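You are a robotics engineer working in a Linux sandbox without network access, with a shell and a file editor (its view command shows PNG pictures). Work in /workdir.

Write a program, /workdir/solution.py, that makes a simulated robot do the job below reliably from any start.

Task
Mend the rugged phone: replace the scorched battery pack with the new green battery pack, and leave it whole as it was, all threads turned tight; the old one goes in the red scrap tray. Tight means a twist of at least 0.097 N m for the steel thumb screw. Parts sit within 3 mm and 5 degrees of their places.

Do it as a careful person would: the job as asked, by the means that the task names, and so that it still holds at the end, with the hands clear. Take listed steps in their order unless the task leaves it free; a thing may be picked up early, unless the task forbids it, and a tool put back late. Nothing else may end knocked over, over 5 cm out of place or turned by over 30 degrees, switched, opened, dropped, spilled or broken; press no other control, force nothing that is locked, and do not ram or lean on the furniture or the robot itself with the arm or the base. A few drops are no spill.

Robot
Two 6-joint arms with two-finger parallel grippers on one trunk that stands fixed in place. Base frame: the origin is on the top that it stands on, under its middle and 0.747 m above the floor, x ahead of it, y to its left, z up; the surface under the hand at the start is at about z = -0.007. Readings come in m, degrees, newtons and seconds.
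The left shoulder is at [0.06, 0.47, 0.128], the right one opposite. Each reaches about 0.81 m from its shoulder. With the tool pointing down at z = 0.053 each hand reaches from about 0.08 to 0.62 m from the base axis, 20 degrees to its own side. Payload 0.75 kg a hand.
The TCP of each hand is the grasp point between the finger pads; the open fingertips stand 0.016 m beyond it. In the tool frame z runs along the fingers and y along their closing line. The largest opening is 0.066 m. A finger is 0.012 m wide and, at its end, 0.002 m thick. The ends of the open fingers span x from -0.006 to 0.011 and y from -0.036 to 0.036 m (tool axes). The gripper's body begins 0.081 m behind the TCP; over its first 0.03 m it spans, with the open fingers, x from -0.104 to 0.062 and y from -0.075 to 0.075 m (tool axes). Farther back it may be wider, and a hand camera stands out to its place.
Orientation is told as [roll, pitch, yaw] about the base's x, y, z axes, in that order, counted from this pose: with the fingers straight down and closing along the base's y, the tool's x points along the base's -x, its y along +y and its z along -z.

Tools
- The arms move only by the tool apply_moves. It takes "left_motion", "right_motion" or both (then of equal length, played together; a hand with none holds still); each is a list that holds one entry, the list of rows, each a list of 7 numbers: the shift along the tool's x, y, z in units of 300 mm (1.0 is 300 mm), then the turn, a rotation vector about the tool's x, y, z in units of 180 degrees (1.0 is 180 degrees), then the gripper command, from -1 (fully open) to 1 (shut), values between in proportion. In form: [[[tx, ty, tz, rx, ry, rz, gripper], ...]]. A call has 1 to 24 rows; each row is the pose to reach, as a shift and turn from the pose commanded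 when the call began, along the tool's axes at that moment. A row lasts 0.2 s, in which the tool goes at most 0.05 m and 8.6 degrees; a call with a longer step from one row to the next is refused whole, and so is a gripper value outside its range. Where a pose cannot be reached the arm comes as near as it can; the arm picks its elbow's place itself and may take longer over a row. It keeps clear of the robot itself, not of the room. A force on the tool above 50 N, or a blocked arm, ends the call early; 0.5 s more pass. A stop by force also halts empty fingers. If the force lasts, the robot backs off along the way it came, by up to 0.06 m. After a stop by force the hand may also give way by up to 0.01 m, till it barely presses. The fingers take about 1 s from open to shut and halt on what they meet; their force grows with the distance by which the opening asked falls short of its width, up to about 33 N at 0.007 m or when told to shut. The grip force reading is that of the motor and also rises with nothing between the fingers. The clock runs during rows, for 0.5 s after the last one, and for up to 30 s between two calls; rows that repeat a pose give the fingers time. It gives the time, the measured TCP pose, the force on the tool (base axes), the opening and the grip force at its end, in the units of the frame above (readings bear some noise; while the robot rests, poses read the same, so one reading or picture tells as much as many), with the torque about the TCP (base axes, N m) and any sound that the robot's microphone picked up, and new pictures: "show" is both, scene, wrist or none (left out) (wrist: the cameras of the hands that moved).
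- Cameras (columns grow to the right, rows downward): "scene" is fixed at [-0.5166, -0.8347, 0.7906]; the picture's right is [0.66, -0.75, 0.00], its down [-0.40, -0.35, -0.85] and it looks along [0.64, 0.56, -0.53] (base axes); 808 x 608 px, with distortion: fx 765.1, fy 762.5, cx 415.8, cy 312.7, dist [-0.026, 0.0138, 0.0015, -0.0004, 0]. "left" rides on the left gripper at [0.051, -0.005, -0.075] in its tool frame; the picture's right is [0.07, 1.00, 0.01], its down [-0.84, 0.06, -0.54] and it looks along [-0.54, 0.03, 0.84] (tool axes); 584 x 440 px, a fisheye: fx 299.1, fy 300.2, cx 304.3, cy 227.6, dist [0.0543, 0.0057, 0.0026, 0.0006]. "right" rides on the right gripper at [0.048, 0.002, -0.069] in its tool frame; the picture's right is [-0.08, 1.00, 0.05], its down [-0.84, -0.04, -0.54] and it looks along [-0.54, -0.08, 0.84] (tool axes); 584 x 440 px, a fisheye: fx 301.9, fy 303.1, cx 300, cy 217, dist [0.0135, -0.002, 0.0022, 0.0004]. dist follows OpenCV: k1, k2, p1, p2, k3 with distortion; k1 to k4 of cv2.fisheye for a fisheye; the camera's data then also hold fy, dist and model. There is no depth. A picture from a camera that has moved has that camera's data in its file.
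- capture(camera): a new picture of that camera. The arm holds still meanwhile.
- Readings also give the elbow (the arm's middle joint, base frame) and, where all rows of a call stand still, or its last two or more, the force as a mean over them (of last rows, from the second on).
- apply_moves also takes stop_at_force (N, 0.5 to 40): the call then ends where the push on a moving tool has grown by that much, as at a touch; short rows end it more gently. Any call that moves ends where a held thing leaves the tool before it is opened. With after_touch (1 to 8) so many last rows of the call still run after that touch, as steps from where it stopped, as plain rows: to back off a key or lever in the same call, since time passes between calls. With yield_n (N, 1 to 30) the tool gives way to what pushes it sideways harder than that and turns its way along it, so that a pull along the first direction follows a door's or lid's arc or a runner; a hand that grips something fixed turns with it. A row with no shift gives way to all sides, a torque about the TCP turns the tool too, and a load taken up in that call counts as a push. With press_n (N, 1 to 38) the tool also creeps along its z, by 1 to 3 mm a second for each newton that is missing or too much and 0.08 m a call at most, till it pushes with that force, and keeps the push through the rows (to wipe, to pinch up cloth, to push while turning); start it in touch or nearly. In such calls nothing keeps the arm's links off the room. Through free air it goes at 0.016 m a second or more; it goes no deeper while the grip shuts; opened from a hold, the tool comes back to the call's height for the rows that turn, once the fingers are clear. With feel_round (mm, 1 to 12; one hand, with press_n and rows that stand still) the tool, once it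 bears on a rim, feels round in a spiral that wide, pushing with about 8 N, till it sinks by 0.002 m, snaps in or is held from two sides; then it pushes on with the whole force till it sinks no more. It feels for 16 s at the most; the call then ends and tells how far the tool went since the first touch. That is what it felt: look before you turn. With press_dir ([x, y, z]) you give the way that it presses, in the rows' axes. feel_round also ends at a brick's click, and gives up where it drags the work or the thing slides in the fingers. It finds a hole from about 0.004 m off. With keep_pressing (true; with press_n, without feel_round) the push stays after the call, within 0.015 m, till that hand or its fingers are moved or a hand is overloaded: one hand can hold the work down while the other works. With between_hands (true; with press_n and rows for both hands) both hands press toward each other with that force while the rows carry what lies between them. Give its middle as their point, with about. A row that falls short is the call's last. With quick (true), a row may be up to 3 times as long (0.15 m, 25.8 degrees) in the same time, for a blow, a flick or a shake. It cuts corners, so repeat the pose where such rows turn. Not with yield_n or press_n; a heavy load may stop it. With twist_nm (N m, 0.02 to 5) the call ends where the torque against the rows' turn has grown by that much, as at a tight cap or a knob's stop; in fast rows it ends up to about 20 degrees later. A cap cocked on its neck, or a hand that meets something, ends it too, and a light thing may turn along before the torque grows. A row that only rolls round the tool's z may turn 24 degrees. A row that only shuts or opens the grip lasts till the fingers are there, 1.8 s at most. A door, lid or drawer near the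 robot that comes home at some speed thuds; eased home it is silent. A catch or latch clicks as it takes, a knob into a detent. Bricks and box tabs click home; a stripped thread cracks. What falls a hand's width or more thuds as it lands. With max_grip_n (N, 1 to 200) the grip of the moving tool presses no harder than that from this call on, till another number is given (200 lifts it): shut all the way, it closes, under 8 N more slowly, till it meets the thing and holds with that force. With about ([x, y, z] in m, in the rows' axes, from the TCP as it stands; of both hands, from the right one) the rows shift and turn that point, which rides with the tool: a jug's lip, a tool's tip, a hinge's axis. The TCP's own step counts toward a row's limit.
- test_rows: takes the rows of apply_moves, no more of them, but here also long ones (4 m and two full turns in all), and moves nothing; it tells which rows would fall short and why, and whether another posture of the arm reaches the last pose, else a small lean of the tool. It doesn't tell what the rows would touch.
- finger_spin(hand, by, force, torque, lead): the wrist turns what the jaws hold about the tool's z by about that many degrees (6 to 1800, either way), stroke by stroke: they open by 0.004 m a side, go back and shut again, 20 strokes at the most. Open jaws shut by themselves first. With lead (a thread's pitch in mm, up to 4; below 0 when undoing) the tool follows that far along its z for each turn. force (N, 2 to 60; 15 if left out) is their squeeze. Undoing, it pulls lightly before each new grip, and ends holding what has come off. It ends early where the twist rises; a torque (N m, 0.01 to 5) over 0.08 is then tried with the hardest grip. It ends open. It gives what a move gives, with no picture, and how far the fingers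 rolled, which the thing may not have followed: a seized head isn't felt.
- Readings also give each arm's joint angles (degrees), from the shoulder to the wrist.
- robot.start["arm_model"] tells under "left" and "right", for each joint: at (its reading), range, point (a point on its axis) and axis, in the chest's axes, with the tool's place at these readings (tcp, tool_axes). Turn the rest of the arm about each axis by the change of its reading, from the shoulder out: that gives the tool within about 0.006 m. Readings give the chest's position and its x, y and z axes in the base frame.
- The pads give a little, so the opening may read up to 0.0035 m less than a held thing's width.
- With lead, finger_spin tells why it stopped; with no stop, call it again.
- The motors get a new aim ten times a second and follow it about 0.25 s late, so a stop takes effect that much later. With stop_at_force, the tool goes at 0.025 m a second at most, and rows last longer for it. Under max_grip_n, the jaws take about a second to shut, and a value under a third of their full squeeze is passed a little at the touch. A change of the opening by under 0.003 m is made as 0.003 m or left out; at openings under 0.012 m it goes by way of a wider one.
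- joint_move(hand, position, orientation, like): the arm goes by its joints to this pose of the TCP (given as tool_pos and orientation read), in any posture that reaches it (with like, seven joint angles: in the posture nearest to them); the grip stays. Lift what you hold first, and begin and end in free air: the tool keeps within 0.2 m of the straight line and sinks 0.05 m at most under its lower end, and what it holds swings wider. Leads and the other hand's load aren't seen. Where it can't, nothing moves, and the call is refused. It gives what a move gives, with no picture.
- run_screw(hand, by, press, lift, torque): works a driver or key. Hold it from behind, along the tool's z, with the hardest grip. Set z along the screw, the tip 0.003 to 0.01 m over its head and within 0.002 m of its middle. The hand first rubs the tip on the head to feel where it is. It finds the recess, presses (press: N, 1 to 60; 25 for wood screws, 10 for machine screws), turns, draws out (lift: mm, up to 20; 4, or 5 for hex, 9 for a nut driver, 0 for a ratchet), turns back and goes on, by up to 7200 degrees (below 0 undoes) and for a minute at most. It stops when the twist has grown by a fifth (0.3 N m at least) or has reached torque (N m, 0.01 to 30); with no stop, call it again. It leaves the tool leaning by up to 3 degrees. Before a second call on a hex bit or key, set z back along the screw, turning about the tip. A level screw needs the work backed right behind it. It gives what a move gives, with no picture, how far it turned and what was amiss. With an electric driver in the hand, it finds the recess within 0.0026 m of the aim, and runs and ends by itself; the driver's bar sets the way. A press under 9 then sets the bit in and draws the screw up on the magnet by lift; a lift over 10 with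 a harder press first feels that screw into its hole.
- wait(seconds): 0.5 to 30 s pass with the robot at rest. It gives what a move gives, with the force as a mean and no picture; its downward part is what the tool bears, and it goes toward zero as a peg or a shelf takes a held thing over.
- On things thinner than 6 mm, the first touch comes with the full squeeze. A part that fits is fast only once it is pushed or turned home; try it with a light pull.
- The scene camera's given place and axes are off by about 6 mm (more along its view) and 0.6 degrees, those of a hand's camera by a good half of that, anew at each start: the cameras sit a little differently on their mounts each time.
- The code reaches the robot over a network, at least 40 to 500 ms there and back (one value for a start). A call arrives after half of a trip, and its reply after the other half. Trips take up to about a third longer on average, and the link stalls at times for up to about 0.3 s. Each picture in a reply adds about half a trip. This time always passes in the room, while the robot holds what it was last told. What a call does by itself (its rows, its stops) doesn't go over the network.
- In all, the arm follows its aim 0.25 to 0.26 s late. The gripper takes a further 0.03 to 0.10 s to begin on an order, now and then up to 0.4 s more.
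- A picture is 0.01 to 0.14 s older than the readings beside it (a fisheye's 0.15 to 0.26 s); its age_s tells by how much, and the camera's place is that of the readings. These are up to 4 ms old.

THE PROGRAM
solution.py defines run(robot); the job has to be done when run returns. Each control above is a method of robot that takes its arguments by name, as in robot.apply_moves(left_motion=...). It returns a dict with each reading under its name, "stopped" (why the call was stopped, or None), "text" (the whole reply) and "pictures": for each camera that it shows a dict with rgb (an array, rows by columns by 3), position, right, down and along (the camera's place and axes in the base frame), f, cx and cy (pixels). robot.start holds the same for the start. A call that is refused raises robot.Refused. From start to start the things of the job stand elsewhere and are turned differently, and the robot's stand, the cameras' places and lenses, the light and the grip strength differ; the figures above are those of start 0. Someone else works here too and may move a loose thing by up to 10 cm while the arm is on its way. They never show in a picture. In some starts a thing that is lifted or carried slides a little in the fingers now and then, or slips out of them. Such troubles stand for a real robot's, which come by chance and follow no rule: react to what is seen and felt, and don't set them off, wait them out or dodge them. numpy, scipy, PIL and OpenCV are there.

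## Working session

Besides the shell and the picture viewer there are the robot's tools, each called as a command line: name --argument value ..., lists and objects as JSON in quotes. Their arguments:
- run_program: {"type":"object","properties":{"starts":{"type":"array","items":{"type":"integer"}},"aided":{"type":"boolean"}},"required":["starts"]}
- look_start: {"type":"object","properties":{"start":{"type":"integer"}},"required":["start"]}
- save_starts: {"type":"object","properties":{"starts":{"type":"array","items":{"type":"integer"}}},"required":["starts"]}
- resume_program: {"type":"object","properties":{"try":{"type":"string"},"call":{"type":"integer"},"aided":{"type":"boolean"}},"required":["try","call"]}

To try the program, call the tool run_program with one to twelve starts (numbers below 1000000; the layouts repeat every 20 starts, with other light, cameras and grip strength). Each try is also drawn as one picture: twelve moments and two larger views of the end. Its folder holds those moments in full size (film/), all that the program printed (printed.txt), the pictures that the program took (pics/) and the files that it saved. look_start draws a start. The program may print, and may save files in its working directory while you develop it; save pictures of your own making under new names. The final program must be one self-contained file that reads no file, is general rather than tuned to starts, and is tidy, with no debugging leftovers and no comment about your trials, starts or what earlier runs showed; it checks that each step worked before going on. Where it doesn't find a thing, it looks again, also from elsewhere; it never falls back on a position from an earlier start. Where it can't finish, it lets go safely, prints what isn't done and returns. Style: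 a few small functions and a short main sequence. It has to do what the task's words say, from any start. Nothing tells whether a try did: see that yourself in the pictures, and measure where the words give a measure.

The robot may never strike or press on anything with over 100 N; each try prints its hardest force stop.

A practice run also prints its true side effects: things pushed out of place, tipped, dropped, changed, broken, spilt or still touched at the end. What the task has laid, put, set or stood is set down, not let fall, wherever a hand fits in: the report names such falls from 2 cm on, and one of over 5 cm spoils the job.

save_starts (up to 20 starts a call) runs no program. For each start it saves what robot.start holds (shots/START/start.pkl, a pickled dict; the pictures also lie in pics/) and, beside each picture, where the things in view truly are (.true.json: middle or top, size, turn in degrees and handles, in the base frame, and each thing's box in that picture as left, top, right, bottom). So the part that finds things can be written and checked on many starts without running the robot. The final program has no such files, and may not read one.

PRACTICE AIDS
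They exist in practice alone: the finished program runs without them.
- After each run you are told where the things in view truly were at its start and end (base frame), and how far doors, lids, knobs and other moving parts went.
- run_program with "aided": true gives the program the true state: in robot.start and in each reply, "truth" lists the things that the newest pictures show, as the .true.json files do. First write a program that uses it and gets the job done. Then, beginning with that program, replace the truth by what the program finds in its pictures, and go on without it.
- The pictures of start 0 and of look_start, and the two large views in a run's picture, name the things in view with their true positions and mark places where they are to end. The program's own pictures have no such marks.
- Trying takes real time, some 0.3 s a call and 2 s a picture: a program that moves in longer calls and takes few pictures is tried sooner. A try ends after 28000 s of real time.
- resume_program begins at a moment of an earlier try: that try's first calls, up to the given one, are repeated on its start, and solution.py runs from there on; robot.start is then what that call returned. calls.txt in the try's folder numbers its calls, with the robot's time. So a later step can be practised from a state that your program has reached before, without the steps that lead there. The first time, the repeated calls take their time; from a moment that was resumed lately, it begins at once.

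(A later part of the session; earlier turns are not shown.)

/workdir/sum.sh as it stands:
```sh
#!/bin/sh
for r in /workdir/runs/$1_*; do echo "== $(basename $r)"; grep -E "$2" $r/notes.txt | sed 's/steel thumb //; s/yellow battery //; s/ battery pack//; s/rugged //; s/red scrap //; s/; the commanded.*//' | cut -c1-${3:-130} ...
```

run_program --starts '[4,5,6,7,8,9,10,11]' --aided true

```text
start 4: the program ran to its end; ended at 1424 s after 872 calls; force stops 0; side effects: none; picture: runs/022_start4/film.png
truly, at the start (base frame, m): new green battery pack middle [0.173, 0.112, 0.003], turned 85.0 degrees; yellow battery cover middle [0.332, -0.151, 0.023], turned -91.0 degrees; steel thumb screw middle [0.333, -0.101, 0.026], turned -86.0 degrees; steel thumb screw middle [0.331, -0.201, 0.026], turned -91.0 degrees; red scrap tray top [0.294, -0.381, 0.001], turned -73.0 degrees; rugged phone middle [0.332, -0.139, 0.011], turned -91.0 degrees; leaflet middle [0.575, -0.083, 0.135], turned -90.0 degrees; red scrap tray middle [0.294, -0.381, 0.012], turned -73.0 degrees
truly, at the end (base frame, m): yellow battery cover middle [0.332, -0.15, 0.023], turned -91.0 degrees; steel thumb screw middle [0.333, -0.1, 0.026], turned 95.0 degrees; steel thumb screw middle [0.33, -0.201, 0.026], turned 31.0 degrees; scorched battery pack middle [0.293, -0.382, 0.007], turned 106.0 degrees; red scrap tray top [0.294, -0.381, 0.001], turned -73.0 degrees; red scrap tray middle [0.294, -0.381, 0.012], turned -73.0 degrees; screenless blue phone middle [0.358, 0.413, 0.019], turned -84.0 degrees; ribbed parts rest middle [0.412, 0.418, 0.006], turned -84.0 degrees; new white screen middle [0.46, 0.423, 0.016], turned -84.0 degrees; red press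 pad middle [0.197, 0.561, 0.002], turned -54.0 degrees; rugged phone middle [0.332, -0.139, 0.011], turned -91.0 degrees; leaflet middle [0.575, -0.083, 0.135], turned -90.0 degrees
Trouble: stopped in row 9 (right hand): the held thing left the tool; the commanded pose is now the measured one
Trouble: the phone still hung on the cover
The phone is mended.

start 5: the program ran to its end; ended at 1224 s after 755 calls; force stops 0; side effects: none; picture: runs/022_start5/film.png
truly, at the start (base frame, m): new green battery pack middle [0.29, 0.102, -0.002], turned -100.0 degrees; yellow battery cover middle [0.371, -0.096, 0.019], turned -87.0 degrees; steel thumb screw middle [0.368, -0.044, 0.022], turned 32.0 degrees; steel thumb screw middle [0.374, -0.148, 0.022], turned -87.0 degrees; red scrap tray top [0.372, -0.325, -0.004], turned -97.0 degrees; rugged phone middle [0.37, -0.084, 0.007], turned -87.0 degrees; leaflet middle [0.568, 0.052, 0.135], turned -81.0 degrees; red scrap tray middle [0.372, -0.325, 0.006], turned -97.0 degrees
truly, at the end (base frame, m): yellow battery cover middle [0.371, -0.095, 0.019], turned -87.0 degrees; steel thumb screw middle [0.368, -0.044, 0.022], turned -1.0 degrees; steel thumb screw middle [0.373, -0.148, 0.022], turned -149.0 degrees; scorched battery pack middle [0.373, -0.325, 0.002], turned -98.0 degrees; red scrap tray top [0.372, -0.325, -0.004], turned -97.0 degrees; red scrap tray middle [0.372, -0.325, 0.006], turned -97.0 degrees; screenless blue phone middle [0.327, 0.563, 0.014], turned -109.0 degrees; ribbed parts rest middle [0.371, 0.548, 0.001], turned -109.0 degrees; new white screen middle [0.411, 0.535, 0.012], turned -109.0 degrees; red press pad middle [0.238, 0.609, -0.003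], turned -109.0 degrees; rugged phone middle [0.37, -0.084, 0.007], turned -87.0 degrees
The phone is mended.

start 6: the program ran to its end; ended at 1143 s after 686 calls; force stops 0; side effects: none; picture: runs/022_start6/film.png
truly, at the start (base frame, m): new green battery pack middle [0.101, 0.222, 0.005], turned 63.0 degrees; yellow battery cover middle [0.299, -0.01, 0.027], turned -84.0 degrees; steel thumb screw middle [0.293, 0.046, 0.032], turned 139.0 degrees; steel thumb screw middle [0.305, -0.066, 0.031], turned -5.0 degrees; red scrap tray top [0.294, -0.252, 0.002], turned -71.0 degrees; red scrap tray middle [0.294, -0.252, 0.012], turned -71.0 degrees; leaflet middle [0.521, -0.068, 0.124], turned -77.0 degrees; rugged phone middle [0.298, 0.003, 0.014], turned -84.0 degrees; screenless blue phone middle [0.241, 0.522, 0.022], turned -46.0 degrees
truly, at the end (base frame, m): yellow battery cover middle [0.297, -0.011, 0.027], turned -85.0 degrees; steel thumb screw middle [0.292, 0.046, 0.034], turned -100.0 degrees; steel thumb screw middle [0.271, -0.159, 0.007], turned 12.0 degrees; scorched battery pack middle [0.293, -0.249, 0.008], turned -70.0 degrees; red scrap tray top [0.294, -0.253, 0.002], turned -72.0 degrees; red scrap tray middle [0.294, -0.253, 0.012], turned -72.0 degrees; screenless blue phone middle [0.241, 0.522, 0.022], turned -46.0 degrees; ribbed parts rest middle [0.275, 0.555, 0.008], turned -46.0 degrees; new white screen middle [0.306, 0.585, 0.019], turned -46.0 degrees; rugged phone middle [0.297, 0.003, 0.014], turned -84.0 degrees; red press pad middle [0.075, 0.677, 0.003], turned -122.0 degrees; leaflet middle [0.521, -0.068, 0.124], turned -77.0 degrees
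Trouble: the cover does not sit right
Trouble: stopped in row 2 (right hand): the held thing left the tool; the commanded pose is now the measured one
Trouble: the fingers did not get hold of the screw
Trouble: the fingers did not get hold of the screw
Trouble: the fingers did not get round the screw
Trouble: the fingers did not get round the screw
Trouble: the fingers did not get round the screw
Trouble: the fingers did not get hold of the screw
Trouble: the fingers did not get hold of the screw
Not done: start the right screw, tighten the left screw, tighten the right screw, check the cover

start 7: the program ran to its end; ended at 1178 s after 677 calls; force stops 0; side effects: none; picture: runs/022_start7/film.png
truly, at the start (base frame, m): new green battery pack middle [0.251, 0.21, 0.006], turned -147.0 degrees; yellow battery cover middle [0.339, -0.025, 0.027], turned -93.0 degrees; steel thumb screw middle [0.341, 0.027, 0.03], turned -93.0 degrees; steel thumb screw middle [0.336, -0.078, 0.031], turned 168.0 degrees; red scrap tray top [0.329, -0.236, 0.003], turned -87.0 degrees; red scrap tray middle [0.329, -0.236, 0.014], turned -87.0 degrees; leaflet middle [0.538, -0.113, 0.136], turned -86.0 degrees; rugged phone middle [0.339, -0.013, 0.014], turned -93.0 degrees; screenless blue phone middle [0.349, 0.487, 0.023], turned -58.0 degrees
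truly, at the end (base frame, m): yellow battery cover middle [0.338, -0.024, 0.027], turned -93.0 degrees; steel thumb screw middle [0.341, 0.028, 0.03], turned -25.0 degrees; steel thumb screw middle [0.336, -0.077, 0.03], turned -115.0 degrees; scorched battery pack middle [0.328, -0.231, 0.009], turned -86.0 degrees; red scrap tray top [0.329, -0.236, 0.003], turned -87.0 degrees; screenless blue phone middle [0.349, 0.487, 0.023], turned -58.0 degrees; red scrap tray middle [0.329, -0.236, 0.014], turned -87.0 degrees; ribbed parts rest middle [0.395, 0.515, 0.009], turned -58.0 degrees; new white screen middle [0.436, 0.54, 0.02], turned -58.0 degrees; leaflet middle [0.538, -0.113, 0.136], turned -86.0 degrees; rugged phone middle [0.339, -0.013, 0.014], turned -93.0 degrees
The phone is mended.

start 8: the program ran to its end; ended at 1308 s after 837 calls; force stops 0; side effects: none; picture: runs/022_start8/film.png
truly, at the start (base frame, m): new green battery pack middle [0.242, 0.271, 0.002], turned 103.0 degrees; yellow battery cover middle [0.298, 0.057, 0.022], turned -83.0 degrees; steel thumb screw middle [0.292, 0.107, 0.025], turned 172.0 degrees; steel thumb screw middle [0.304, 0.006, 0.025], turned -83.0 degrees; red scrap tray top [0.312, -0.171, 0.0], turned -75.0 degrees; red scrap tray middle [0.312, -0.171, 0.01], turned -75.0 degrees; rugged phone middle [0.296, 0.068, 0.01], turned -83.0 degrees; leaflet middle [0.518, 0.16, 0.12], turned -84.0 degrees
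truly, at the end (base frame, m): yellow battery cover middle [0.297, 0.057, 0.022], turned -83.0 degrees; steel thumb screw middle [0.292, 0.107, 0.025], turned -93.0 degrees; steel thumb screw middle [0.303, 0.006, 0.025], turned 127.0 degrees; scorched battery pack middle [0.316, -0.166, 0.006], turned -78.0 degrees; red scrap tray top [0.314, -0.169, 0.0], turned -76.0 degrees; red scrap tray middle [0.314, -0.169, 0.01], turned -76.0 degrees; new white screen middle [0.315, 0.598, 0.016], turned -107.0 degrees; ribbed parts rest middle [0.271, 0.611, 0.005], turned -107.0 degrees; screenless blue phone middle [0.222, 0.625, 0.019], turned -107.0 degrees; rugged phone middle [0.296, 0.068, 0.01], turned -83.0 degrees; leaflet middle [0.518, 0.16, 0.12], turned -84.0 degrees
Trouble: stopped in row 5 (left hand): the held thing left the tool; the commanded pose is now the measured one
Trouble: stopped in row 5 (left hand): the held thing left the tool; the commanded pose is now the measured one
Trouble: stopped in row 7 (left hand): the held thing left the tool; the commanded pose is now the measured one
The phone is mended.

start 9: the program ran to its end; ended at 1385 s after 711 calls; force stops 0; side effects: none; picture: runs/022_start9/film.png
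truly, at the start (base frame, m): new green battery pack middle [0.223, 0.171, 0.003], turned 99.0 degrees; yellow battery cover middle [0.358, 0.06, 0.023], turned -83.0 degrees; steel thumb screw middle [0.353, 0.109, 0.025], turned -83.0 degrees; steel thumb screw middle [0.364, 0.01, 0.027], turned -34.0 degrees; red scrap tray top [0.382, -0.156, 0.001], turned -83.0 degrees; red scrap tray middle [0.382, -0.156, 0.011], turned -83.0 degrees; rugged phone middle [0.357, 0.071, 0.011], turned -83.0 degrees; leaflet middle [0.544, 0.212, 0.135], turned -73.0 degrees
truly, at the end (base frame, m): yellow battery cover middle [0.359, 0.059, 0.023], turned -83.0 degrees; steel thumb screw middle [0.353, 0.109, 0.025], turned -71.0 degrees; steel thumb screw middle [0.364, 0.011, 0.025], turned 55.0 degrees; scorched battery pack middle [0.382, -0.152, 0.006], turned -82.0 degrees; red scrap tray top [0.382, -0.156, 0.001], turned -83.0 degrees; screenless blue phone middle [0.229, 0.594, 0.019], turned -74.0 degrees; red scrap tray middle [0.382, -0.156, 0.011], turned -83.0 degrees; ribbed parts rest middle [0.278, 0.608, 0.006], turned -74.0 degrees; new white screen middle [0.323, 0.621, 0.017], turned -74.0 degrees; leaflet middle [0.544, 0.212, 0.135], turned -73.0 degrees; rugged phone middle [0.357, 0.071, 0.011], turned -83.0 degrees
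The phone is mended.

start 10: the program ran to its end; ended at 1023 s after 625 calls; force stops 0; side effects: none; picture: runs/022_start10/film.png
truly, at the start (base frame, m): new green battery pack middle [0.156, 0.209, -0.003], turned 137.0 degrees; yellow battery cover middle [0.241, -0.019, 0.02], turned -96.0 degrees; steel thumb screw middle [0.248, 0.038, 0.025], turned 132.0 degrees; steel thumb screw middle [0.235, -0.076, 0.023], turned -96.0 degrees; red scrap tray top [0.182, -0.237, -0.005], turned -98.0 degrees; leaflet middle [0.44, 0.006, 0.128], turned -96.0 degrees; rugged phone middle [0.243, -0.006, 0.007], turned -96.0 degrees; red scrap tray middle [0.182, -0.237, 0.005], turned -98.0 degrees
truly, at the end (base frame, m): new green battery pack middle [0.156, 0.209, -0.003], turned 137.0 degrees; yellow battery cover middle [0.077, -0.198, -0.003], turned -96.0 degrees; steel thumb screw middle [0.083, -0.14, 0.005], turned -18.0 degrees; steel thumb screw middle [0.07, -0.253, 0.005], turned 122.0 degrees; scorched battery pack middle [0.242, -0.019, 0.017], turned -97.0 degrees; red scrap tray top [0.182, -0.237, -0.005], turned -98.0 degrees; red scrap tray middle [0.182, -0.237, 0.005], turned -98.0 degrees; new white screen middle [0.298, 0.53, 0.011], turned -146.0 degrees; ribbed parts rest middle [0.273, 0.567, 0.0], turned -146.0 degrees; screenless blue phone middle [0.245, 0.608, 0.013], turned -146.0 degrees; leaflet middle [0.533, 0.199, 0.128], turned -96.0 degrees; rugged phone middle [0.243, -0.006, 0.007], turned -96.0 degrees; red press pad middle [0.214, 0.719, -0.004], turned -136.0 degrees
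Trouble: stopped in row 7 (right hand): the held thing left the tool; the commanded pose is now the measured one
Trouble: the fingers did not get round the cover
Trouble: the scorched pack has moved
Trouble: stopped in row 4 (right hand): the arm was blocked (hand on something outside); the commanded pose is now the measured one
Trouble: stopped in row 6 (right hand): the arm was blocked (hand on something outside); the commanded pose is now the measured one
Trouble: the scorched pack cannot be made out
Trouble: the scorched pack cannot be made out
Trouble: the scorched pack cannot be made out
Trouble: the scorched pack cannot be made out
Trouble: the scorched pack cannot be made out
Not done: put the scorched pack in the tray, fit the new pack, put the cover on, start the right screw, tighten the left screw, tighten the right screw, check the cover

start 11: the program ran to its end; ended at 1474 s after 750 calls; force stops 0; side effects: none; picture: runs/022_start11/film.png
truly, at the start (base frame, m): new green battery pack middle [0.056, 0.266, 0.005], turned -137.0 degrees; yellow battery cover middle [0.243, -0.006, 0.027], turned -95.0 degrees; steel thumb screw middle [0.247, 0.047, 0.03], turned -95.0 degrees; steel thumb screw middle [0.238, -0.06, 0.03], turned -136.0 degrees; red scrap tray top [0.209, -0.239, 0.003], turned -85.0 degrees; leaflet middle [0.46, 0.022, 0.136], turned -93.0 degrees; rugged phone middle [0.244, 0.006, 0.014], turned -95.0 degrees; red scrap tray middle [0.209, -0.239, 0.014], turned -85.0 degrees
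truly, at the end (base frame, m): yellow battery cover middle [0.242, -0.006, 0.027], turned -96.0 degrees; steel thumb screw middle [0.248, 0.047, 0.03], turned 28.0 degrees; steel thumb screw middle [0.238, -0.059, 0.03], turned -163.0 degrees; scorched battery pack middle [0.208, -0.235, 0.009], turned -82.0 degrees; red scrap tray top [0.209, -0.238, 0.003], turned -85.0 degrees; red scrap tray middle [0.209, -0.238, 0.014], turned -85.0 degrees; screenless blue phone middle [0.32, 0.541, 0.02], turned -54.0 degrees; ribbed parts rest middle [0.36, 0.57, 0.008], turned -54.0 degrees; new white screen middle [0.395, 0.597, 0.018], turned -54.0 degrees; rugged phone middle [0.244, 0.006, 0.014], turned -95.0 degrees; leaflet middle [0.46, 0.022, 0.136], turned -93.0 degrees
Trouble: the phone still hung on the cover
The phone is mended.
```

```bash
cd /workdir; ./sum.sh 022 'TEXT \[\]|lift |CRASH' 100 | tr '\n' ';'
```

```text
== 022_start10;[282] lift 0.007598 [-0.37  0.24];[370] TEXT [] F 34.8;[371] TEXT [] F 35.38;[374] TEXT [] F 35.85;[382] TEXT [] F 24.23;[384] TEXT [] F 37.86;[392] TEXT [] F 24.4;== 022_start11;[287] lift 0.008187 [1.43 4.53];[394] lift 0.01012 [ 0.01 -0.23];[430] lift 0.009255 [-0.24 -0.3 ];== 022_start4;[373] lift 0.007777 [1.37 4.69];[475] lift 0.007204 [0.37 0.3 ];[512] lift 0.008103 [-0.11 -0.08];== 022_start5;[297] lift 0.00874 [-0.25 -0.05];[333] lift 0.007192 [-0.05 -0.19];[439] lift 0.01093 [-0.18 -0.17];[452] lift 0.008745 [-0.09 -0.16];[471] lift 0.009098 [-0.03 -0.06];== 022_start6;[272] lift 0.01007 [-0.74 -0.63];[309] lift 0.008009 [0.06 0.05];[475] lift 0.01132 [-0.37  0.68];== 022_start7;[290] lift 0.007907 [ 0.08 -0.01];[327] lift 0.009989 [ 0.09 -0.14];[461] lift 0.009086 [-0.13  0.22];== 022_start8;[303] lift 0.007289 [-0.42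 -0.36];[347] lift 0.007107 [-0.26 -0.26];[510] lift 0.007117 [-0.66  0.62];[539] lift 0.007601 [-0.51  0.72];== 022_start9;[277] lift 0.007 [-0.15  0.  ];[322] lift 0.0081 [ 0.16 -0.03];
```

```bash
cd /workdir && ls && wc -l src/*.py && cat src/10_geometry.py src/20_view.py
```

```text
dev
mk.sh
n.sh
old
pics
runs
shots
solution.py
src
start0
sum.sh
   94 src/10_geometry.py
  154 src/20_view.py
  105 src/25_parts.py
  231 src/30_arm.py
  524 src/40_job.py
 1108 total
"""Replace the battery pack of the rugged phone.

Poses are 4x4 matrices in the base frame, z up. A part's origin is the middle of its top face, x
along its length. The phone's origin is the middle of its bay, level with its back, x toward the
lenses. A hand's origin lies between its fingertips, x the way its camera looks.
"""
import cv2
import numpy as np
from scipy.ndimage import gaussian_filter1d, map_coordinates
from scipy.optimize import least_squares
from scipy.spatial.transform import Rotation

MM = 0.001
DEG = np.pi / 180
inv = np.linalg.inv
norm = np.linalg.norm


class Trouble(Exception):
    """A step that could not be done."""


# ---------------------------------------------------------------- poses

def frame(rotation=np.eye(3), position=(0, 0, 0)):
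    pose = np.eye(4)
    pose[:3, :3], pose[:3, 3] = rotation, position
    return pose


def motion(six):
    """The pose for a shift and a rotation vector."""
    return frame(Rotation.from_rotvec(six[3:]).as_matrix(), six[:3])


def six_of(pose):
    return np.r_[pose[:3, 3], Rotation.from_matrix(pose[:3, :3]).as_rotvec()]


def way_to(goal, pose):
    """The shift and turn, along the base's axes, that lead from a pose to a goal."""
    return np.r_[(goal - pose)[:3, 3], six_of(goal @ inv(pose))[3:]]


def level(x=0.0, y=0.0, z=0.0, yaw=0.0):
    cos, sin = np.cos(yaw), np.sin(yaw)
    return frame([[cos, -sin, 0], [sin, cos, 0], [0, 0, 1]], (x, y, z))


def above(pose, height):
    return level(z=height) @ pose


def yaw_of(pose):
    return np.arctan2(-pose[0, 1], pose[1, 1])


def tilt_of(pose):
    return np.arccos(min(pose[2, 2], 1))


def flat(pose):
    return level(*pose[:3, 3], yaw_of(pose))


def wrap(angle):
    return (angle + np.pi) % (2 * np.pi) - np.pi


def carry(pose, points):
    return np.asarray(points) @ pose[:3, :3].T + pose[:3, 3]


def spread(shift, turn):
    """Six margins from millimetres and degrees."""
    return np.r_[np.broadcast_to(shift, 3) * MM, np.broadcast_to(turn, 3) * DEG]


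def within(pose, other, margins):
    return bool(np.all(abs(six_of(inv(other) @ pose)) <= margins))


def grid(x0, x1, y0, y1, step):
    x, y = np.mgrid[x0:x1:step, y0:y1:step]
    return np.stack([x, y, 0 * x], -1)


def patch(radius, step, yaw):
    """A square grid round the origin, as distances along and across the direction yaw."""
    half = np.ceil(radius / step) * step
    points = grid(-half, half + step / 2, -half, half + step / 2, step)
    return abs(carry(level(yaw=-yaw), points)[..., :2])


# ---------------------------------------------------------------- pictures

class View:
    """A fisheye picture, the pose of its camera and the pixels that nothing near hides."""

    def __init__(self, picture, pose):
        self.lens, self.pose = picture, pose
        self.rgb = picture["rgb"].astype(np.float32)
        self.clear = np.zeros(self.rgb.shape[:2], np.uint8)
        self.clear[4:-4, 4:-4] = 1

    def project(self, points):
        x, y, z = np.moveaxis(carry(inv(self.pose), points), -1, 0)
        lens, radius = self.lens, np.hypot(x, y) + 1e-12
        angle = np.arctan2(radius, z)
        gain = angle * np.polyval([*lens["dist"][3::-1], 1], np.minimum(angle, 1.3) ** 2) / radius
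        return np.stack([lens["f"] * gain * x + lens["cx"], lens["fy"] * gain * y + lens["cy"]], -1)

    def at(self, image, points):
        """An image's values at points in space, and whether these are in sight."""
        pixels = self.project(points)
        return sample(image, pixels), sample(self.clear, pixels, 0) > 0

    def hide(self, corners):
        """Mask what lies behind the convex body with these corners."""
        share = np.linspace(0, 1, 9)[:, None, None, None]
        points = (share * corners[:, None] + (1 - share) * corners).reshape(-1, 3)
        outline = cv2.convexHull(self.project(points).astype(np.int32))
        cv2.fillConvexPoly(self.clear, outline, 0)
        cv2.polylines(self.clear, [outline], True, 0, 8)


def sample(image, pixels, order=1):
    return map_coordinates(image, [pixels[..., 1], pixels[..., 0]], order=order, mode="nearest")


def brightness(rgb):
    return rgb.mean(-1)


def warmth(rgb):
    return rgb[..., 0] - rgb[..., 2]


def brownness(rgb):
    return 2 * np.minimum(warmth(rgb), 3.4 * rgb[..., 1] - 2 * rgb[..., 0])


def greenness(rgb):
    return rgb[..., 1] - rgb[..., 0]


def colour_map(rgb, colour):
    """How much each pixel is of the named colour, from 0 to 1."""
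    rgb = cv2.GaussianBlur(rgb, (0, 0), 0.8) + 8
    red, blue = np.log(rgb[..., 0] / rgb[..., 1]), np.log(rgb[..., 2] / rgb[..., 1])
    shade = rgb.max(-1) / np.percentile(rgb.max(-1), 85)
    margins = {"yellow": (-blue - 0.25, 2 * red + 0.3, -blue - 1.3 * red),
               "green": (-red - 0.2, -blue - 0.05),
               "red": (red + 0.25 * blue - 0.17,),
               "brown": (red - blue - 0.15, 2 * red + 0.1, 0.35 - red - 0.25 * blue, 0.8 - shade)}
    return np.clip(np.min(margins[colour], 0) / 0.2, 0, 1)


def edge(start, end, lower, step=2 * MM, trim=MM):
    """Rows of point, tangent and the way to where the image is lower, along a straight edge."""
    start, end = np.array(start, float), np.array(end, float)
    length = norm(end - start)
    tangent = (end - start) / length
    count = max(2, int((length - 2 * trim) / step) + 1)
    points = start + np.linspace(trim, length - trim, count)[:, None] * tangent
    return np.c_[points, np.tile([*tangent, *lower], (count, 1))]


def rectangle(x0, x1, y0, y1, z, sign=1, trim=MM):
    """The edges of a rectangle in which the image is higher (sign 1) or lower (-1) than around."""
    return np.vstack([edge((x0, y0, z), (x1, y0, z), (0, -sign, 0), trim=trim),
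                      edge((x0, y1, z), (x1, y1, z), (0, sign, 0), trim=trim),
                      edge((x0, y0, z), (x0, y1, z), (-sign, 0, 0), trim=trim),
                      edge((x1, y0, z), (x1, y1, z), (sign, 0, 0), trim=trim)])


def circle(x, radius):
    angle = np.arange(0, 360, 15) * DEG
    outward = np.c_[np.cos(angle), np.sin(angle), 0 * angle]
    return np.c_[radius * outward + [x, 0, 0], np.cross([0, 0, 1], outward), outward]


def find_edges(view, image, pose, edges, reach):
    """The steepest fall of the image across each edge point: pixels, normals, found, in sight."""
    at = view.project(carry(pose, edges[:, :3]))
    along = view.project(carry(pose, edges[:, :3] + 1e-4 * edges[:, 3:6])) - at
    lower = view.project(carry(pose, edges[:, :3] + 1e-4 * edges[:, 6:])) - at
    normal = along[:, ::-1] * [-1, 1] / norm(along, axis=1)[:, None]
    normal *= np.sign(np.sum(normal * lower, 1))[:, None]
    steps = np.arange(-reach - 2, reach + 2.01, 0.5)
    pixels = at[:, None] + steps[:, None] * normal[:, None]
    fall = -2 * gaussian_filter1d(sample(image, pixels), 1.6, axis=1, order=1)
    row = np.arange(len(edges))
    peak = np.argmax((fall * np.exp(-0.5 * (steps / reach) ** 2))[:, 4:-4], 1) + 4
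    peak += np.argmax([fall[row, peak + d] for d in range(-2, 3)], 0) - 2
    before, top, after = (fall[row, peak + d] for d in (-1, 0, 1))
    nudge = 0.25 * np.clip((before - after) / (before - 2 * top + after - 1e-9), -2, 2)
    hit = at + (steps[peak] + nudge)[:, None] * normal
    seen = sample(view.clear, at, 0) > 0
    found = seen & (top > 3) & (top >= np.maximum(before, after)) & (sample(view.clear, hit, 0) > 0)
    return hit, normal, found, seen


def fit_edges(sets, guess, doubt, slack=3.5 * MM):
    """The pose that lays (view, image, edges) sets on their pictures, and the share that fits."""
    six, first = np.zeros(6), sets[0][0]
    pixels = slack * first.lens["f"] / norm((guess - first.pose)[:3, 3])
    for reach in np.maximum(np.round(pixels * np.array([1, 0.7, 0.4, 0.2, 0])), 2):
        finds = [find_edges(view, image, guess @ motion(six), edges, reach)
                 for view, image, edges in sets]

        def misfit(six):
            pose = guess @ motion(six)
            return np.concatenate([
                np.sum((view.project(carry(pose, edges[:, :3])) - hit) * normal, 1)[found]
                for (view, _, edges), (hit, normal, found, _) in zip(sets, finds)])

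        slope = np.array([misfit(six + d) - misfit(six - d) for d in np.eye(6) * 1e-5]).T / 2e-5
        for _ in range(8):
            miss = misfit(six)
            weight = 1 / (1 + (4 * miss / reach) ** 2)
            six = six - np.linalg.solve(slope.T * weight @ slope + np.diag(doubt ** -2.0),
                                        slope.T @ (weight * miss) + six / doubt ** 2)
    seen = sum(find[3].sum() for find in finds)
    return guess @ motion(six), np.sum(abs(misfit(six)) < 1) / max(seen, 30)


def learn_edges(view, image, pose, points):
    """The edges that an image shows on a grid of points, to know that place again."""
    plan, seen = view.at(cv2.GaussianBlur(image, (0, 0), 1.2), carry(pose, points))
    slope_x, slope_y = np.gradient(plan)
    ridges = cv2.Canny(np.int16(slope_y * 100), np.int16(slope_x * 100), 200, 300, L2gradient=True)
    keep = (ridges > 0) & (cv2.erode(np.uint8(seen), np.ones((7, 7))) > 0)
    lower = -np.stack([slope_x, slope_y, 0 * plan], -1)[keep]
    lower /= norm(lower, axis=1)[:, None]
    return np.c_[points[keep], np.cross([0, 0, 1], lower), lower][::3]


def bare_table(view, points):
    """Which points of the table show as light and free of any outline."""
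    tone = cv2.GaussianBlur(np.log(view.rgb + 25), (0, 0), 1.5)
    slope = np.hypot(*np.gradient(tone, axis=(0, 1))).max(-1)
    light = brightness(view.rgb)
    busy = (slope > 0.04) | (light < 0.4 * np.percentile(light, 75))
    busy, seen = view.at(cv2.dilate(np.float32(busy), None), points)
    return seen & (busy == 0)
```

```bash
cd /workdir && cat src/25_parts.py src/30_arm.py
```

```text
# ---------------------------------------------------------------- parts

WORK_AREA = (-0.02, 0.5, -0.58, 0.45)
SCREW_X = 0.053
PHONE_EDGES = np.vstack(
    [circle(end * SCREW_X, 0.0042) for end in (1, -1)]
    + [rectangle(x0, x1, y - 0.0036, y + 0.0036, -0.0005)
       for x0, x1 in ((-0.0718, -0.0536), (0.0779, 0.0951)) for y in (0.0362, -0.0362)]
    + [edge((-0.035, side * 0.0406, -0.0024), (0.058, side * 0.0406, -0.0024), (0, side, 0), 4 * MM)
       for side in (1, -1)])


class Part:
    """A box-shaped thing: its look, where it was last seen and how it is held and fitted.

    Lengths are given in mm: bite is how far the fingertips reach below its top, proud how far it
    stands above the phone's back when fitted, entry how far above that it first meets its seat.
    """

    def __init__(self, name, size, colour, contrast=None, stripes=(), bite=0, proud=0, entry=0):
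        self.name, self.colour, self.contrast = name, colour, contrast
        self.nominal, self.stripes = np.array(size) * MM, np.array(stripes) * MM
        self.bite, self.proud, self.entry = bite * MM, proud * MM, entry * MM
        self.scale, self.pose = 1.0, None

    @property
    def size(self):
        return self.nominal * self.scale

    def corners(self, pose):
        signs = [(x, y, z) for x in (-0.5, 0.5) for y in (-0.5, 0.5) for z in (0, -1)]
        return carry(pose, signs * self.size)

    def seat(self, phone):
        return phone @ level(z=self.proud * self.scale)

    def grasp(self, pose, turn):
        return pose @ level(z=-self.bite, yaw=turn)

    def edges(self, view, pose):
        """The edges of the top face, and its stripes. A striped part does without those that face the view."""
        x, y = self.nominal[:2] / 2
        outline = rectangle(-x, x, -y, y, 0, trim=3 * MM)
        if len(self.stripes):
            eye = carry(inv(pose), view.pose[:3, 3]) / self.scale
            outline = outline[np.sum((eye - outline[:, :3]) * outline[:, 6:], 1) < 0]
        stripes = [rectangle(x - 0.00195, x + 0.00195, -0.022, 0.022, 0, -1) for x in self.stripes]
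        return scaled(np.vstack([outline, *stripes]), self.scale)

    def measure(self, view, guess, doubt):
        """The part's exact pose near a guess, and the share of its edges that are there."""
        image = self.contrast(view.rgb)
        slack = 3.5 * MM if len(self.stripes) else 6 * MM
        return fit_edges([(view, image, self.edges(view, guess))], guess, doubt, slack)

    def template(self, yaw, step):
        offsets = patch(norm(self.size[:2] / 2 + 0.01), step, yaw)
        outside = np.max(offsets - self.size[:2] / 2, -1)
        face = np.clip(0.5 - outside / (2 * step), 0, 1)
        for x in self.stripes * self.scale:
            face[np.all(abs(offsets - [x, 0]) < [0.002, 0.022], -1)] = 0
        rest = (outside < 0.01) - face
        return np.float32(face / face.sum() - rest / rest.sum())

    def spot(self, view, guess, area, step=1.5 * MM):
        """The level pose in the area where colour and shape match best, and how well (up to 1)."""
        points = grid(*area, step) + [0, 0, guess[2, 3]]
        colour, seen = view.at(colour_map(view.rgb, self.colour), points)
        plan = np.float32((colour - 0.5) * seen)
        yaws = yaw_of(guess) + np.arange(-88, 90, 4) * DEG
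        scores = np.array([cv2.filter2D(plan, -1, self.template(yaw, step), borderType=cv2.BORDER_CONSTANT)
                           for yaw in yaws])
        best, row, column = np.unravel_index(scores.argmax(), scores.shape)
        return level(*points[row, column], yaws[best]), scores.max()

    def see(self, view, guess, area=None):
        """Look for the part round a guess, or in a whole area; True, with its pose noted, if it is there."""
        x, y = guess[:2, 3]
        pose, score = self.spot(view, guess, area or (x - 0.13, x + 0.13, y - 0.13, y + 0.13))
        share = 1
        if self.contrast and score > 0.25:
            fits = [self.measure(view, start, spread(10, 3)) for start in (pose, guess)]
            pose, share = max(fits, key=lambda fit: fit[1])
        note("see", self.name, pose, "score", score, "share", share)
        if score > 0.25 and share > 0.6:
            self.pose = pose
        return score > 0.25 and share > 0.6


def scaled(edges, scale):
    return np.c_[edges[:, :3] * scale, edges[:, 3:]]


def label_forward(view, pose, scale):
    """A pack's pose turned so that x points to the end where its label's lines begin."""
    lines = grid(0.004, 0.030, -0.017, -0.006, 0.5 * MM) * scale

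    def ink(pose):
        begun, blank = (view.at(view.rgb[..., 0], carry(pose, lines * [end, 1, 1]))[0] for end in (1, -1))
        return abs(np.diff(begun)).mean() - abs(np.diff(blank)).mean()

    note("ink", ink(pose), ink(pose @ level(yaw=np.pi)))
    return max(pose, pose @ level(yaw=np.pi), key=ink)


# ---------------------------------------------------------------- arms

JOINTS = [0, 1, 3, 4, 5, 6]
FRICTION = np.array([0.24, 0.68, 0.38, 0.03, 0.03, 0.22]) * DEG  # how far a joint trails its aim
HAND = frame(np.diag([-1.0, 1.0, -1.0]), (0, 0, 0.0163))  # the hand's frame in the tool's
WIDE = 0.066
REACH = 0.575
FINGER_HULLS = MM * np.array([
    [(0.5, 0, 0), (-10, 0, 0), (-10, 2.4, 1), (0.5, 2.4, 1),
     (29, 8, 78), (29, 36, 78), (-24, 7, 74), (-24, 35, 74)],
    [(x, y, z) for x in (-10, -31) for y in (6, 45) for z in (58, 80)]])


def finger_edges(gap):
    """The outline of both fingers in the hand's frame, as its camera sees it."""
    one = np.vstack([edge((0.46, 0.1, 0.03), (22.72, 6.28, 61.3), (-1, 1, 0), 2, 2.5),
                     edge((0.46, 0.1, 0.03), (-9.8, 0.16, 0.05), (0, 1, 1), 0.7, 1.8),
                     edge((-9.85, 2.36, 2.3), (-16.89, 18.65, 38.3), (1, -1, 0), 2, 1)])
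    one[:, :3] = one[:, :3] * MM + [0, gap / 2, 0]
    return np.vstack([one, one * ([1, -1, 1] * 3)])


class Arm:
    """One arm with its gripper and camera. Poses are corrected for the joints' zero errors."""

    def __init__(self, robot, side, readings):
        self.robot, self.side, self.readings = robot, side, readings
        self.sign = 1 if side == "left" else -1
        model, camera = readings["arm_model"][side], readings["pictures"][side]
        self.chest = frame(np.array(readings["chest axes"]).T, readings["chest position"])
        self.home = np.radians(model["at"])[JOINTS]
        self.points = np.array(model["point"])[JOINTS]
        self.shoulder = carry(self.chest, self.points[0])[:2]
        axes = np.array(model["axis"])[JOINTS]
        self.axes = axes / norm(axes, axis=1)[:, None]
        self.hand = motion(six_of(frame(np.array(model["tool_axes"]).T, model["tcp"]))) @ HAND
        camera_axes = np.array([camera["right"], camera["down"], camera["along"]]).T
        self.eye = inv(self.read_pose()) @ motion(six_of(frame(camera_axes, camera["position"])))
        self.zero, self.lead = np.zeros(6), np.zeros(6)
        self.opening, self.held_up = WIDE, False
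        self.rest = level(0.25, 0.36 * self.sign, 0.19, -90 * DEG * self.sign)
        self.load = self.hold = None  # the part in the fingers, and its pose in the hand's frame
        self.source = None  # where that part was taken from

    def read(self, name):
        return self.readings[f"{self.side}_{name}"]

    def read_pose(self):
        turn = Rotation.from_euler("xyz", self.read("orientation"), degrees=True).as_matrix()
        return frame(turn, self.read("tool_pos")) @ frame(HAND[:3, :3]) @ HAND

    def chain(self, joints):
        """The hand's pose and Jacobian at these joint angles."""
        pose, axes, points = self.chest, [], []
        turns = Rotation.from_rotvec(self.axes * (joints - self.home)[:, None]).as_matrix()
        for turn, axis, point in zip(turns, self.axes, self.points):
            axes.append(pose[:3, :3] @ axis)
            points.append(carry(pose, point))
            pose = pose @ frame(turn, point - turn @ point)
        pose = pose @ self.hand
        return pose, np.c_[np.cross(axes, pose[:3, 3] - points), axes].T

    def solve(self, pose, joints):
        """Joint angles for a pose, found from nearby ones; None where it is out of reach."""
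        for _ in range(30):
            now, jacobian = self.chain(joints)
            miss = way_to(pose, now)
            if norm(miss) < 1e-5:
                return joints
            step = np.linalg.lstsq(jacobian, miss, rcond=1e-4)[0]
            joints = joints + step / max(1, abs(step).max() / 0.3)
        return None

    def joints(self):
        read = np.radians(self.read("joint angles"))[JOINTS]
        finer = self.solve(self.read_pose(), read)
        return read if finer is None else finer

    def pose(self):
        return self.chain(self.joints() + self.zero)[0]

    def distance(self, pose):
        return norm(pose[:2, 3] - self.shoulder)

    def bearing(self, pose):
        return np.arctan2(*(pose[:2, 3] - self.shoulder)[::-1])

    def swivel(self, pose):
        """How far the hand is turned from the line of the arm."""
        return wrap(yaw_of(pose) - self.bearing(pose))

    def drawn_in(self, pose):
        """The pose, moved toward the shoulder as far as is needed to reach it."""
        reach = np.sqrt((REACH + 0.02) ** 2 - (pose[2, 3] + 0.09) ** 2)
        share = min(0, reach / self.distance(pose) - 1)
        return level(*(pose[:2, 3] - self.shoulder) * share) @ pose

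    def play(self, moves, **options):
        """Play moves of the hand from its commanded pose; any stop but by twist is trouble."""
        grip = float(np.clip(1 - 2 * self.opening / WIDE, -1, 1))
        units = [0.3] * 3 + [np.pi] * 3
        rows = [(six_of(HAND @ move @ inv(HAND)) / units).tolist() + [grip] for move in moves]
        reply = self.robot.apply_moves(**{self.side + "_motion": [rows]}, **options)
        self.readings.update(reply)
        if reply["stopped"]:
            self.lead = np.zeros(6)
            if "torque grew" not in reply["stopped"]:
                raise Trouble(reply["stopped"])
        return bool(reply["stopped"])

    def steer(self, path, touching=False):
        """Follow joint angles, with each moving joint's aim set ahead of it by its friction.

        What is left of the way is put down to sag, unless the hand may be touching and was held up.
        """
        joints, start = self.joints(), self.read_pose()
        aimed = inv(self.chain(joints + self.lead)[0])
        speeds = np.diff([joints, *path], axis=0) * len(path)
        leads = FRICTION * np.clip(speeds / (0.12 * DEG), -1, 1)
        moves = [aimed @ self.chain(step + lead)[0] for step, lead in zip(path, leads)]
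        self.play(moves + moves[-1:])
        self.lead = path[-1] + leads[-1] - self.joints()
        come, asked = ((pose - start)[2, 3] for pose in (self.read_pose(), self.chain(path[-1])[0]))
        self.held_up = touching and abs(come) < 0.6 * abs(asked)
        if not self.held_up:
            moved = abs(self.joints() - joints) > 0.3 * DEG
            self.lead = np.where(moved, leads[-1], np.clip(self.lead, -FRICTION, FRICTION))

    def glide(self, goal, pace=0.03, touching=False):
        """One straight move of the hand, turning the way that the wrist allows."""
        start = self.pose()
        shift = goal[:3, 3] - start[:3, 3]
        turn = self.swivel(goal) + self.bearing(goal) - self.swivel(start) - self.bearing(start)
        lean = six_of(inv(level(yaw=turn) @ start) @ goal) * [0, 0, 0, 1, 1, 1]
        count = int(max(norm(shift) / pace, (abs(turn) + 2 * norm(lean)) / (6 * DEG))) + 1
        path = [self.joints() + self.zero]
        for share in np.arange(1, count + 1) / count:
            place = level(*start[:3, 3] + shift * share, turn * share)
            path.append(self.solve(place @ frame(start[:3, :3]) @ motion(lean * share), path[-1]))
            if path[-1] is None:
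                raise Trouble(f"the {self.side} hand does not reach {goal[:3, 3].round(3)}")
        for piece in np.array_split(path[1:] - self.zero, count // 22 + 1):
            self.steer(piece, touching)

    def travel(self, goal, height):
        """Go to a pose, crossing over no lower than the given height."""
        here = self.pose()
        if norm((goal - here)[:2, 3]) > 0.01 or abs(self.swivel(goal) - self.swivel(here)) > 10 * DEG:
            if here[2, 3] < height - 4 * MM:
                self.glide(above(here, height - here[2, 3]), pace=0.008)
            if goal[2, 3] < height - 4 * MM:
                self.glide(above(goal, height - goal[2, 3]), pace=0.02)
        self.glide(goal, pace=0.01 if goal[2, 3] < height else 0.025)

    def nudge(self, goal, rise=0.0, touching=False):
        """A small move: up or down with the whole arm, over the goal with the wrist, which sticks least."""
        pose, jacobian = self.chain(self.joints() + self.zero)
        step = np.linalg.solve(jacobian, [0, 0, rise, 0, 0, 0])
        step[3:] += np.linalg.solve(jacobian[[0, 1, 5], 3:], way_to(goal, pose)[[0, 1, 5]])
        self.steer([self.joints() + step / 2, self.joints() + step], touching)

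    def settle(self, goal, across=0.6 * MM, tries=8):
        """Correct the pose till it reads as the goal."""
        for _ in range(tries):
            miss = way_to(goal, self.pose())
            if norm(miss[:2]) > 3 * MM or abs(miss[2]) > 5 * MM or norm(miss[3:5]) > DEG:
                self.glide(goal, pace=0.008)
            elif abs(miss[2]) > 1.3 * MM:
                self.nudge(goal, miss[2])
            elif norm(miss[:2]) > across or abs(miss[5]) > across / 0.05:
                self.nudge(goal)
            else:
                return

    def lower(self, goal, extra=0.0):
        """Go down in short steps to extra below the goal, or till something bears; the height left."""
        left = aim = (self.pose() - goal)[2, 3]
        while left + extra > 0.8 * MM:
            aim -= np.clip(left + extra, 1.5 * MM, 4.5 * MM)
            self.nudge(goal, aim - left, touching=True)
            left = (self.pose() - goal)[2, 3]
            note("  lower", inv(goal) @ self.pose(), self.read("contact_force"))
            if not self.held_up:
                aim = left
            elif left - aim > 7 * MM or self.read("contact_force")[2] > 7:
                break
        return left

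    def roll(self, angle, pace=13 * DEG, **options):
        """Turn the hand about its own axis, anticlockwise from above; True if the twist stopped it."""
        count = int(abs(angle) / pace) + 1
        return self.play([level(yaw=angle * min(1, n / count)) for n in range(1, count + 2)], **options)

    def jaws(self, opening):
        self.opening = min(opening, WIDE)
        self.play([np.eye(4)] * 2)
        return self.read("finger_gap")

    def picture(self):
        return self.robot.capture(camera=self.side)["pictures"][self.side]

    def look(self):
        hand = self.pose()
        view = View(self.picture(), hand @ self.eye)
        for hull in FINGER_HULLS + [0, self.read("finger_gap") / 2, 0]:
            for side in (1, -1):
                view.hide(carry(hand, hull * [1, side, 1]))
        keep(view)
        return view

    def find_own_fingers(self):
        """Correct the camera's place on the hand by where it sees the fingers; True if it did."""
        sets = []
        for opening in (0.03, WIDE):
            gap = self.jaws(opening)
            view = View(self.picture(), self.eye)
            sets.append((view, np.minimum(view.rgb.max(2), 150), finger_edges(gap)))
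        shifts = np.mgrid[-8:8.1, -8:8.1, -18:18.1:2].reshape(3, -1).T * MM @ self.eye[:3, :3].T
        contrast = 0
        for view, image, edges in sets:
            image = cv2.GaussianBlur(np.minimum(image, 110), (0, 0), 1.5)
            for side in (1, -1):
                points = shifts[:, None] + edges[::2, :3] - side * MM * edges[::2, 6:]
                contrast = contrast + side * sample(image, view.project(points), 0).sum(1)
        hand, share = fit_edges(sets, level(*shifts[np.argmax(contrast)]), spread(5, 0.15), 2 * MM)
        note("fingers", self.side, hand, share)
        if share > 0.7:
            self.eye = inv(hand) @ self.eye
        return share > 0.7
```

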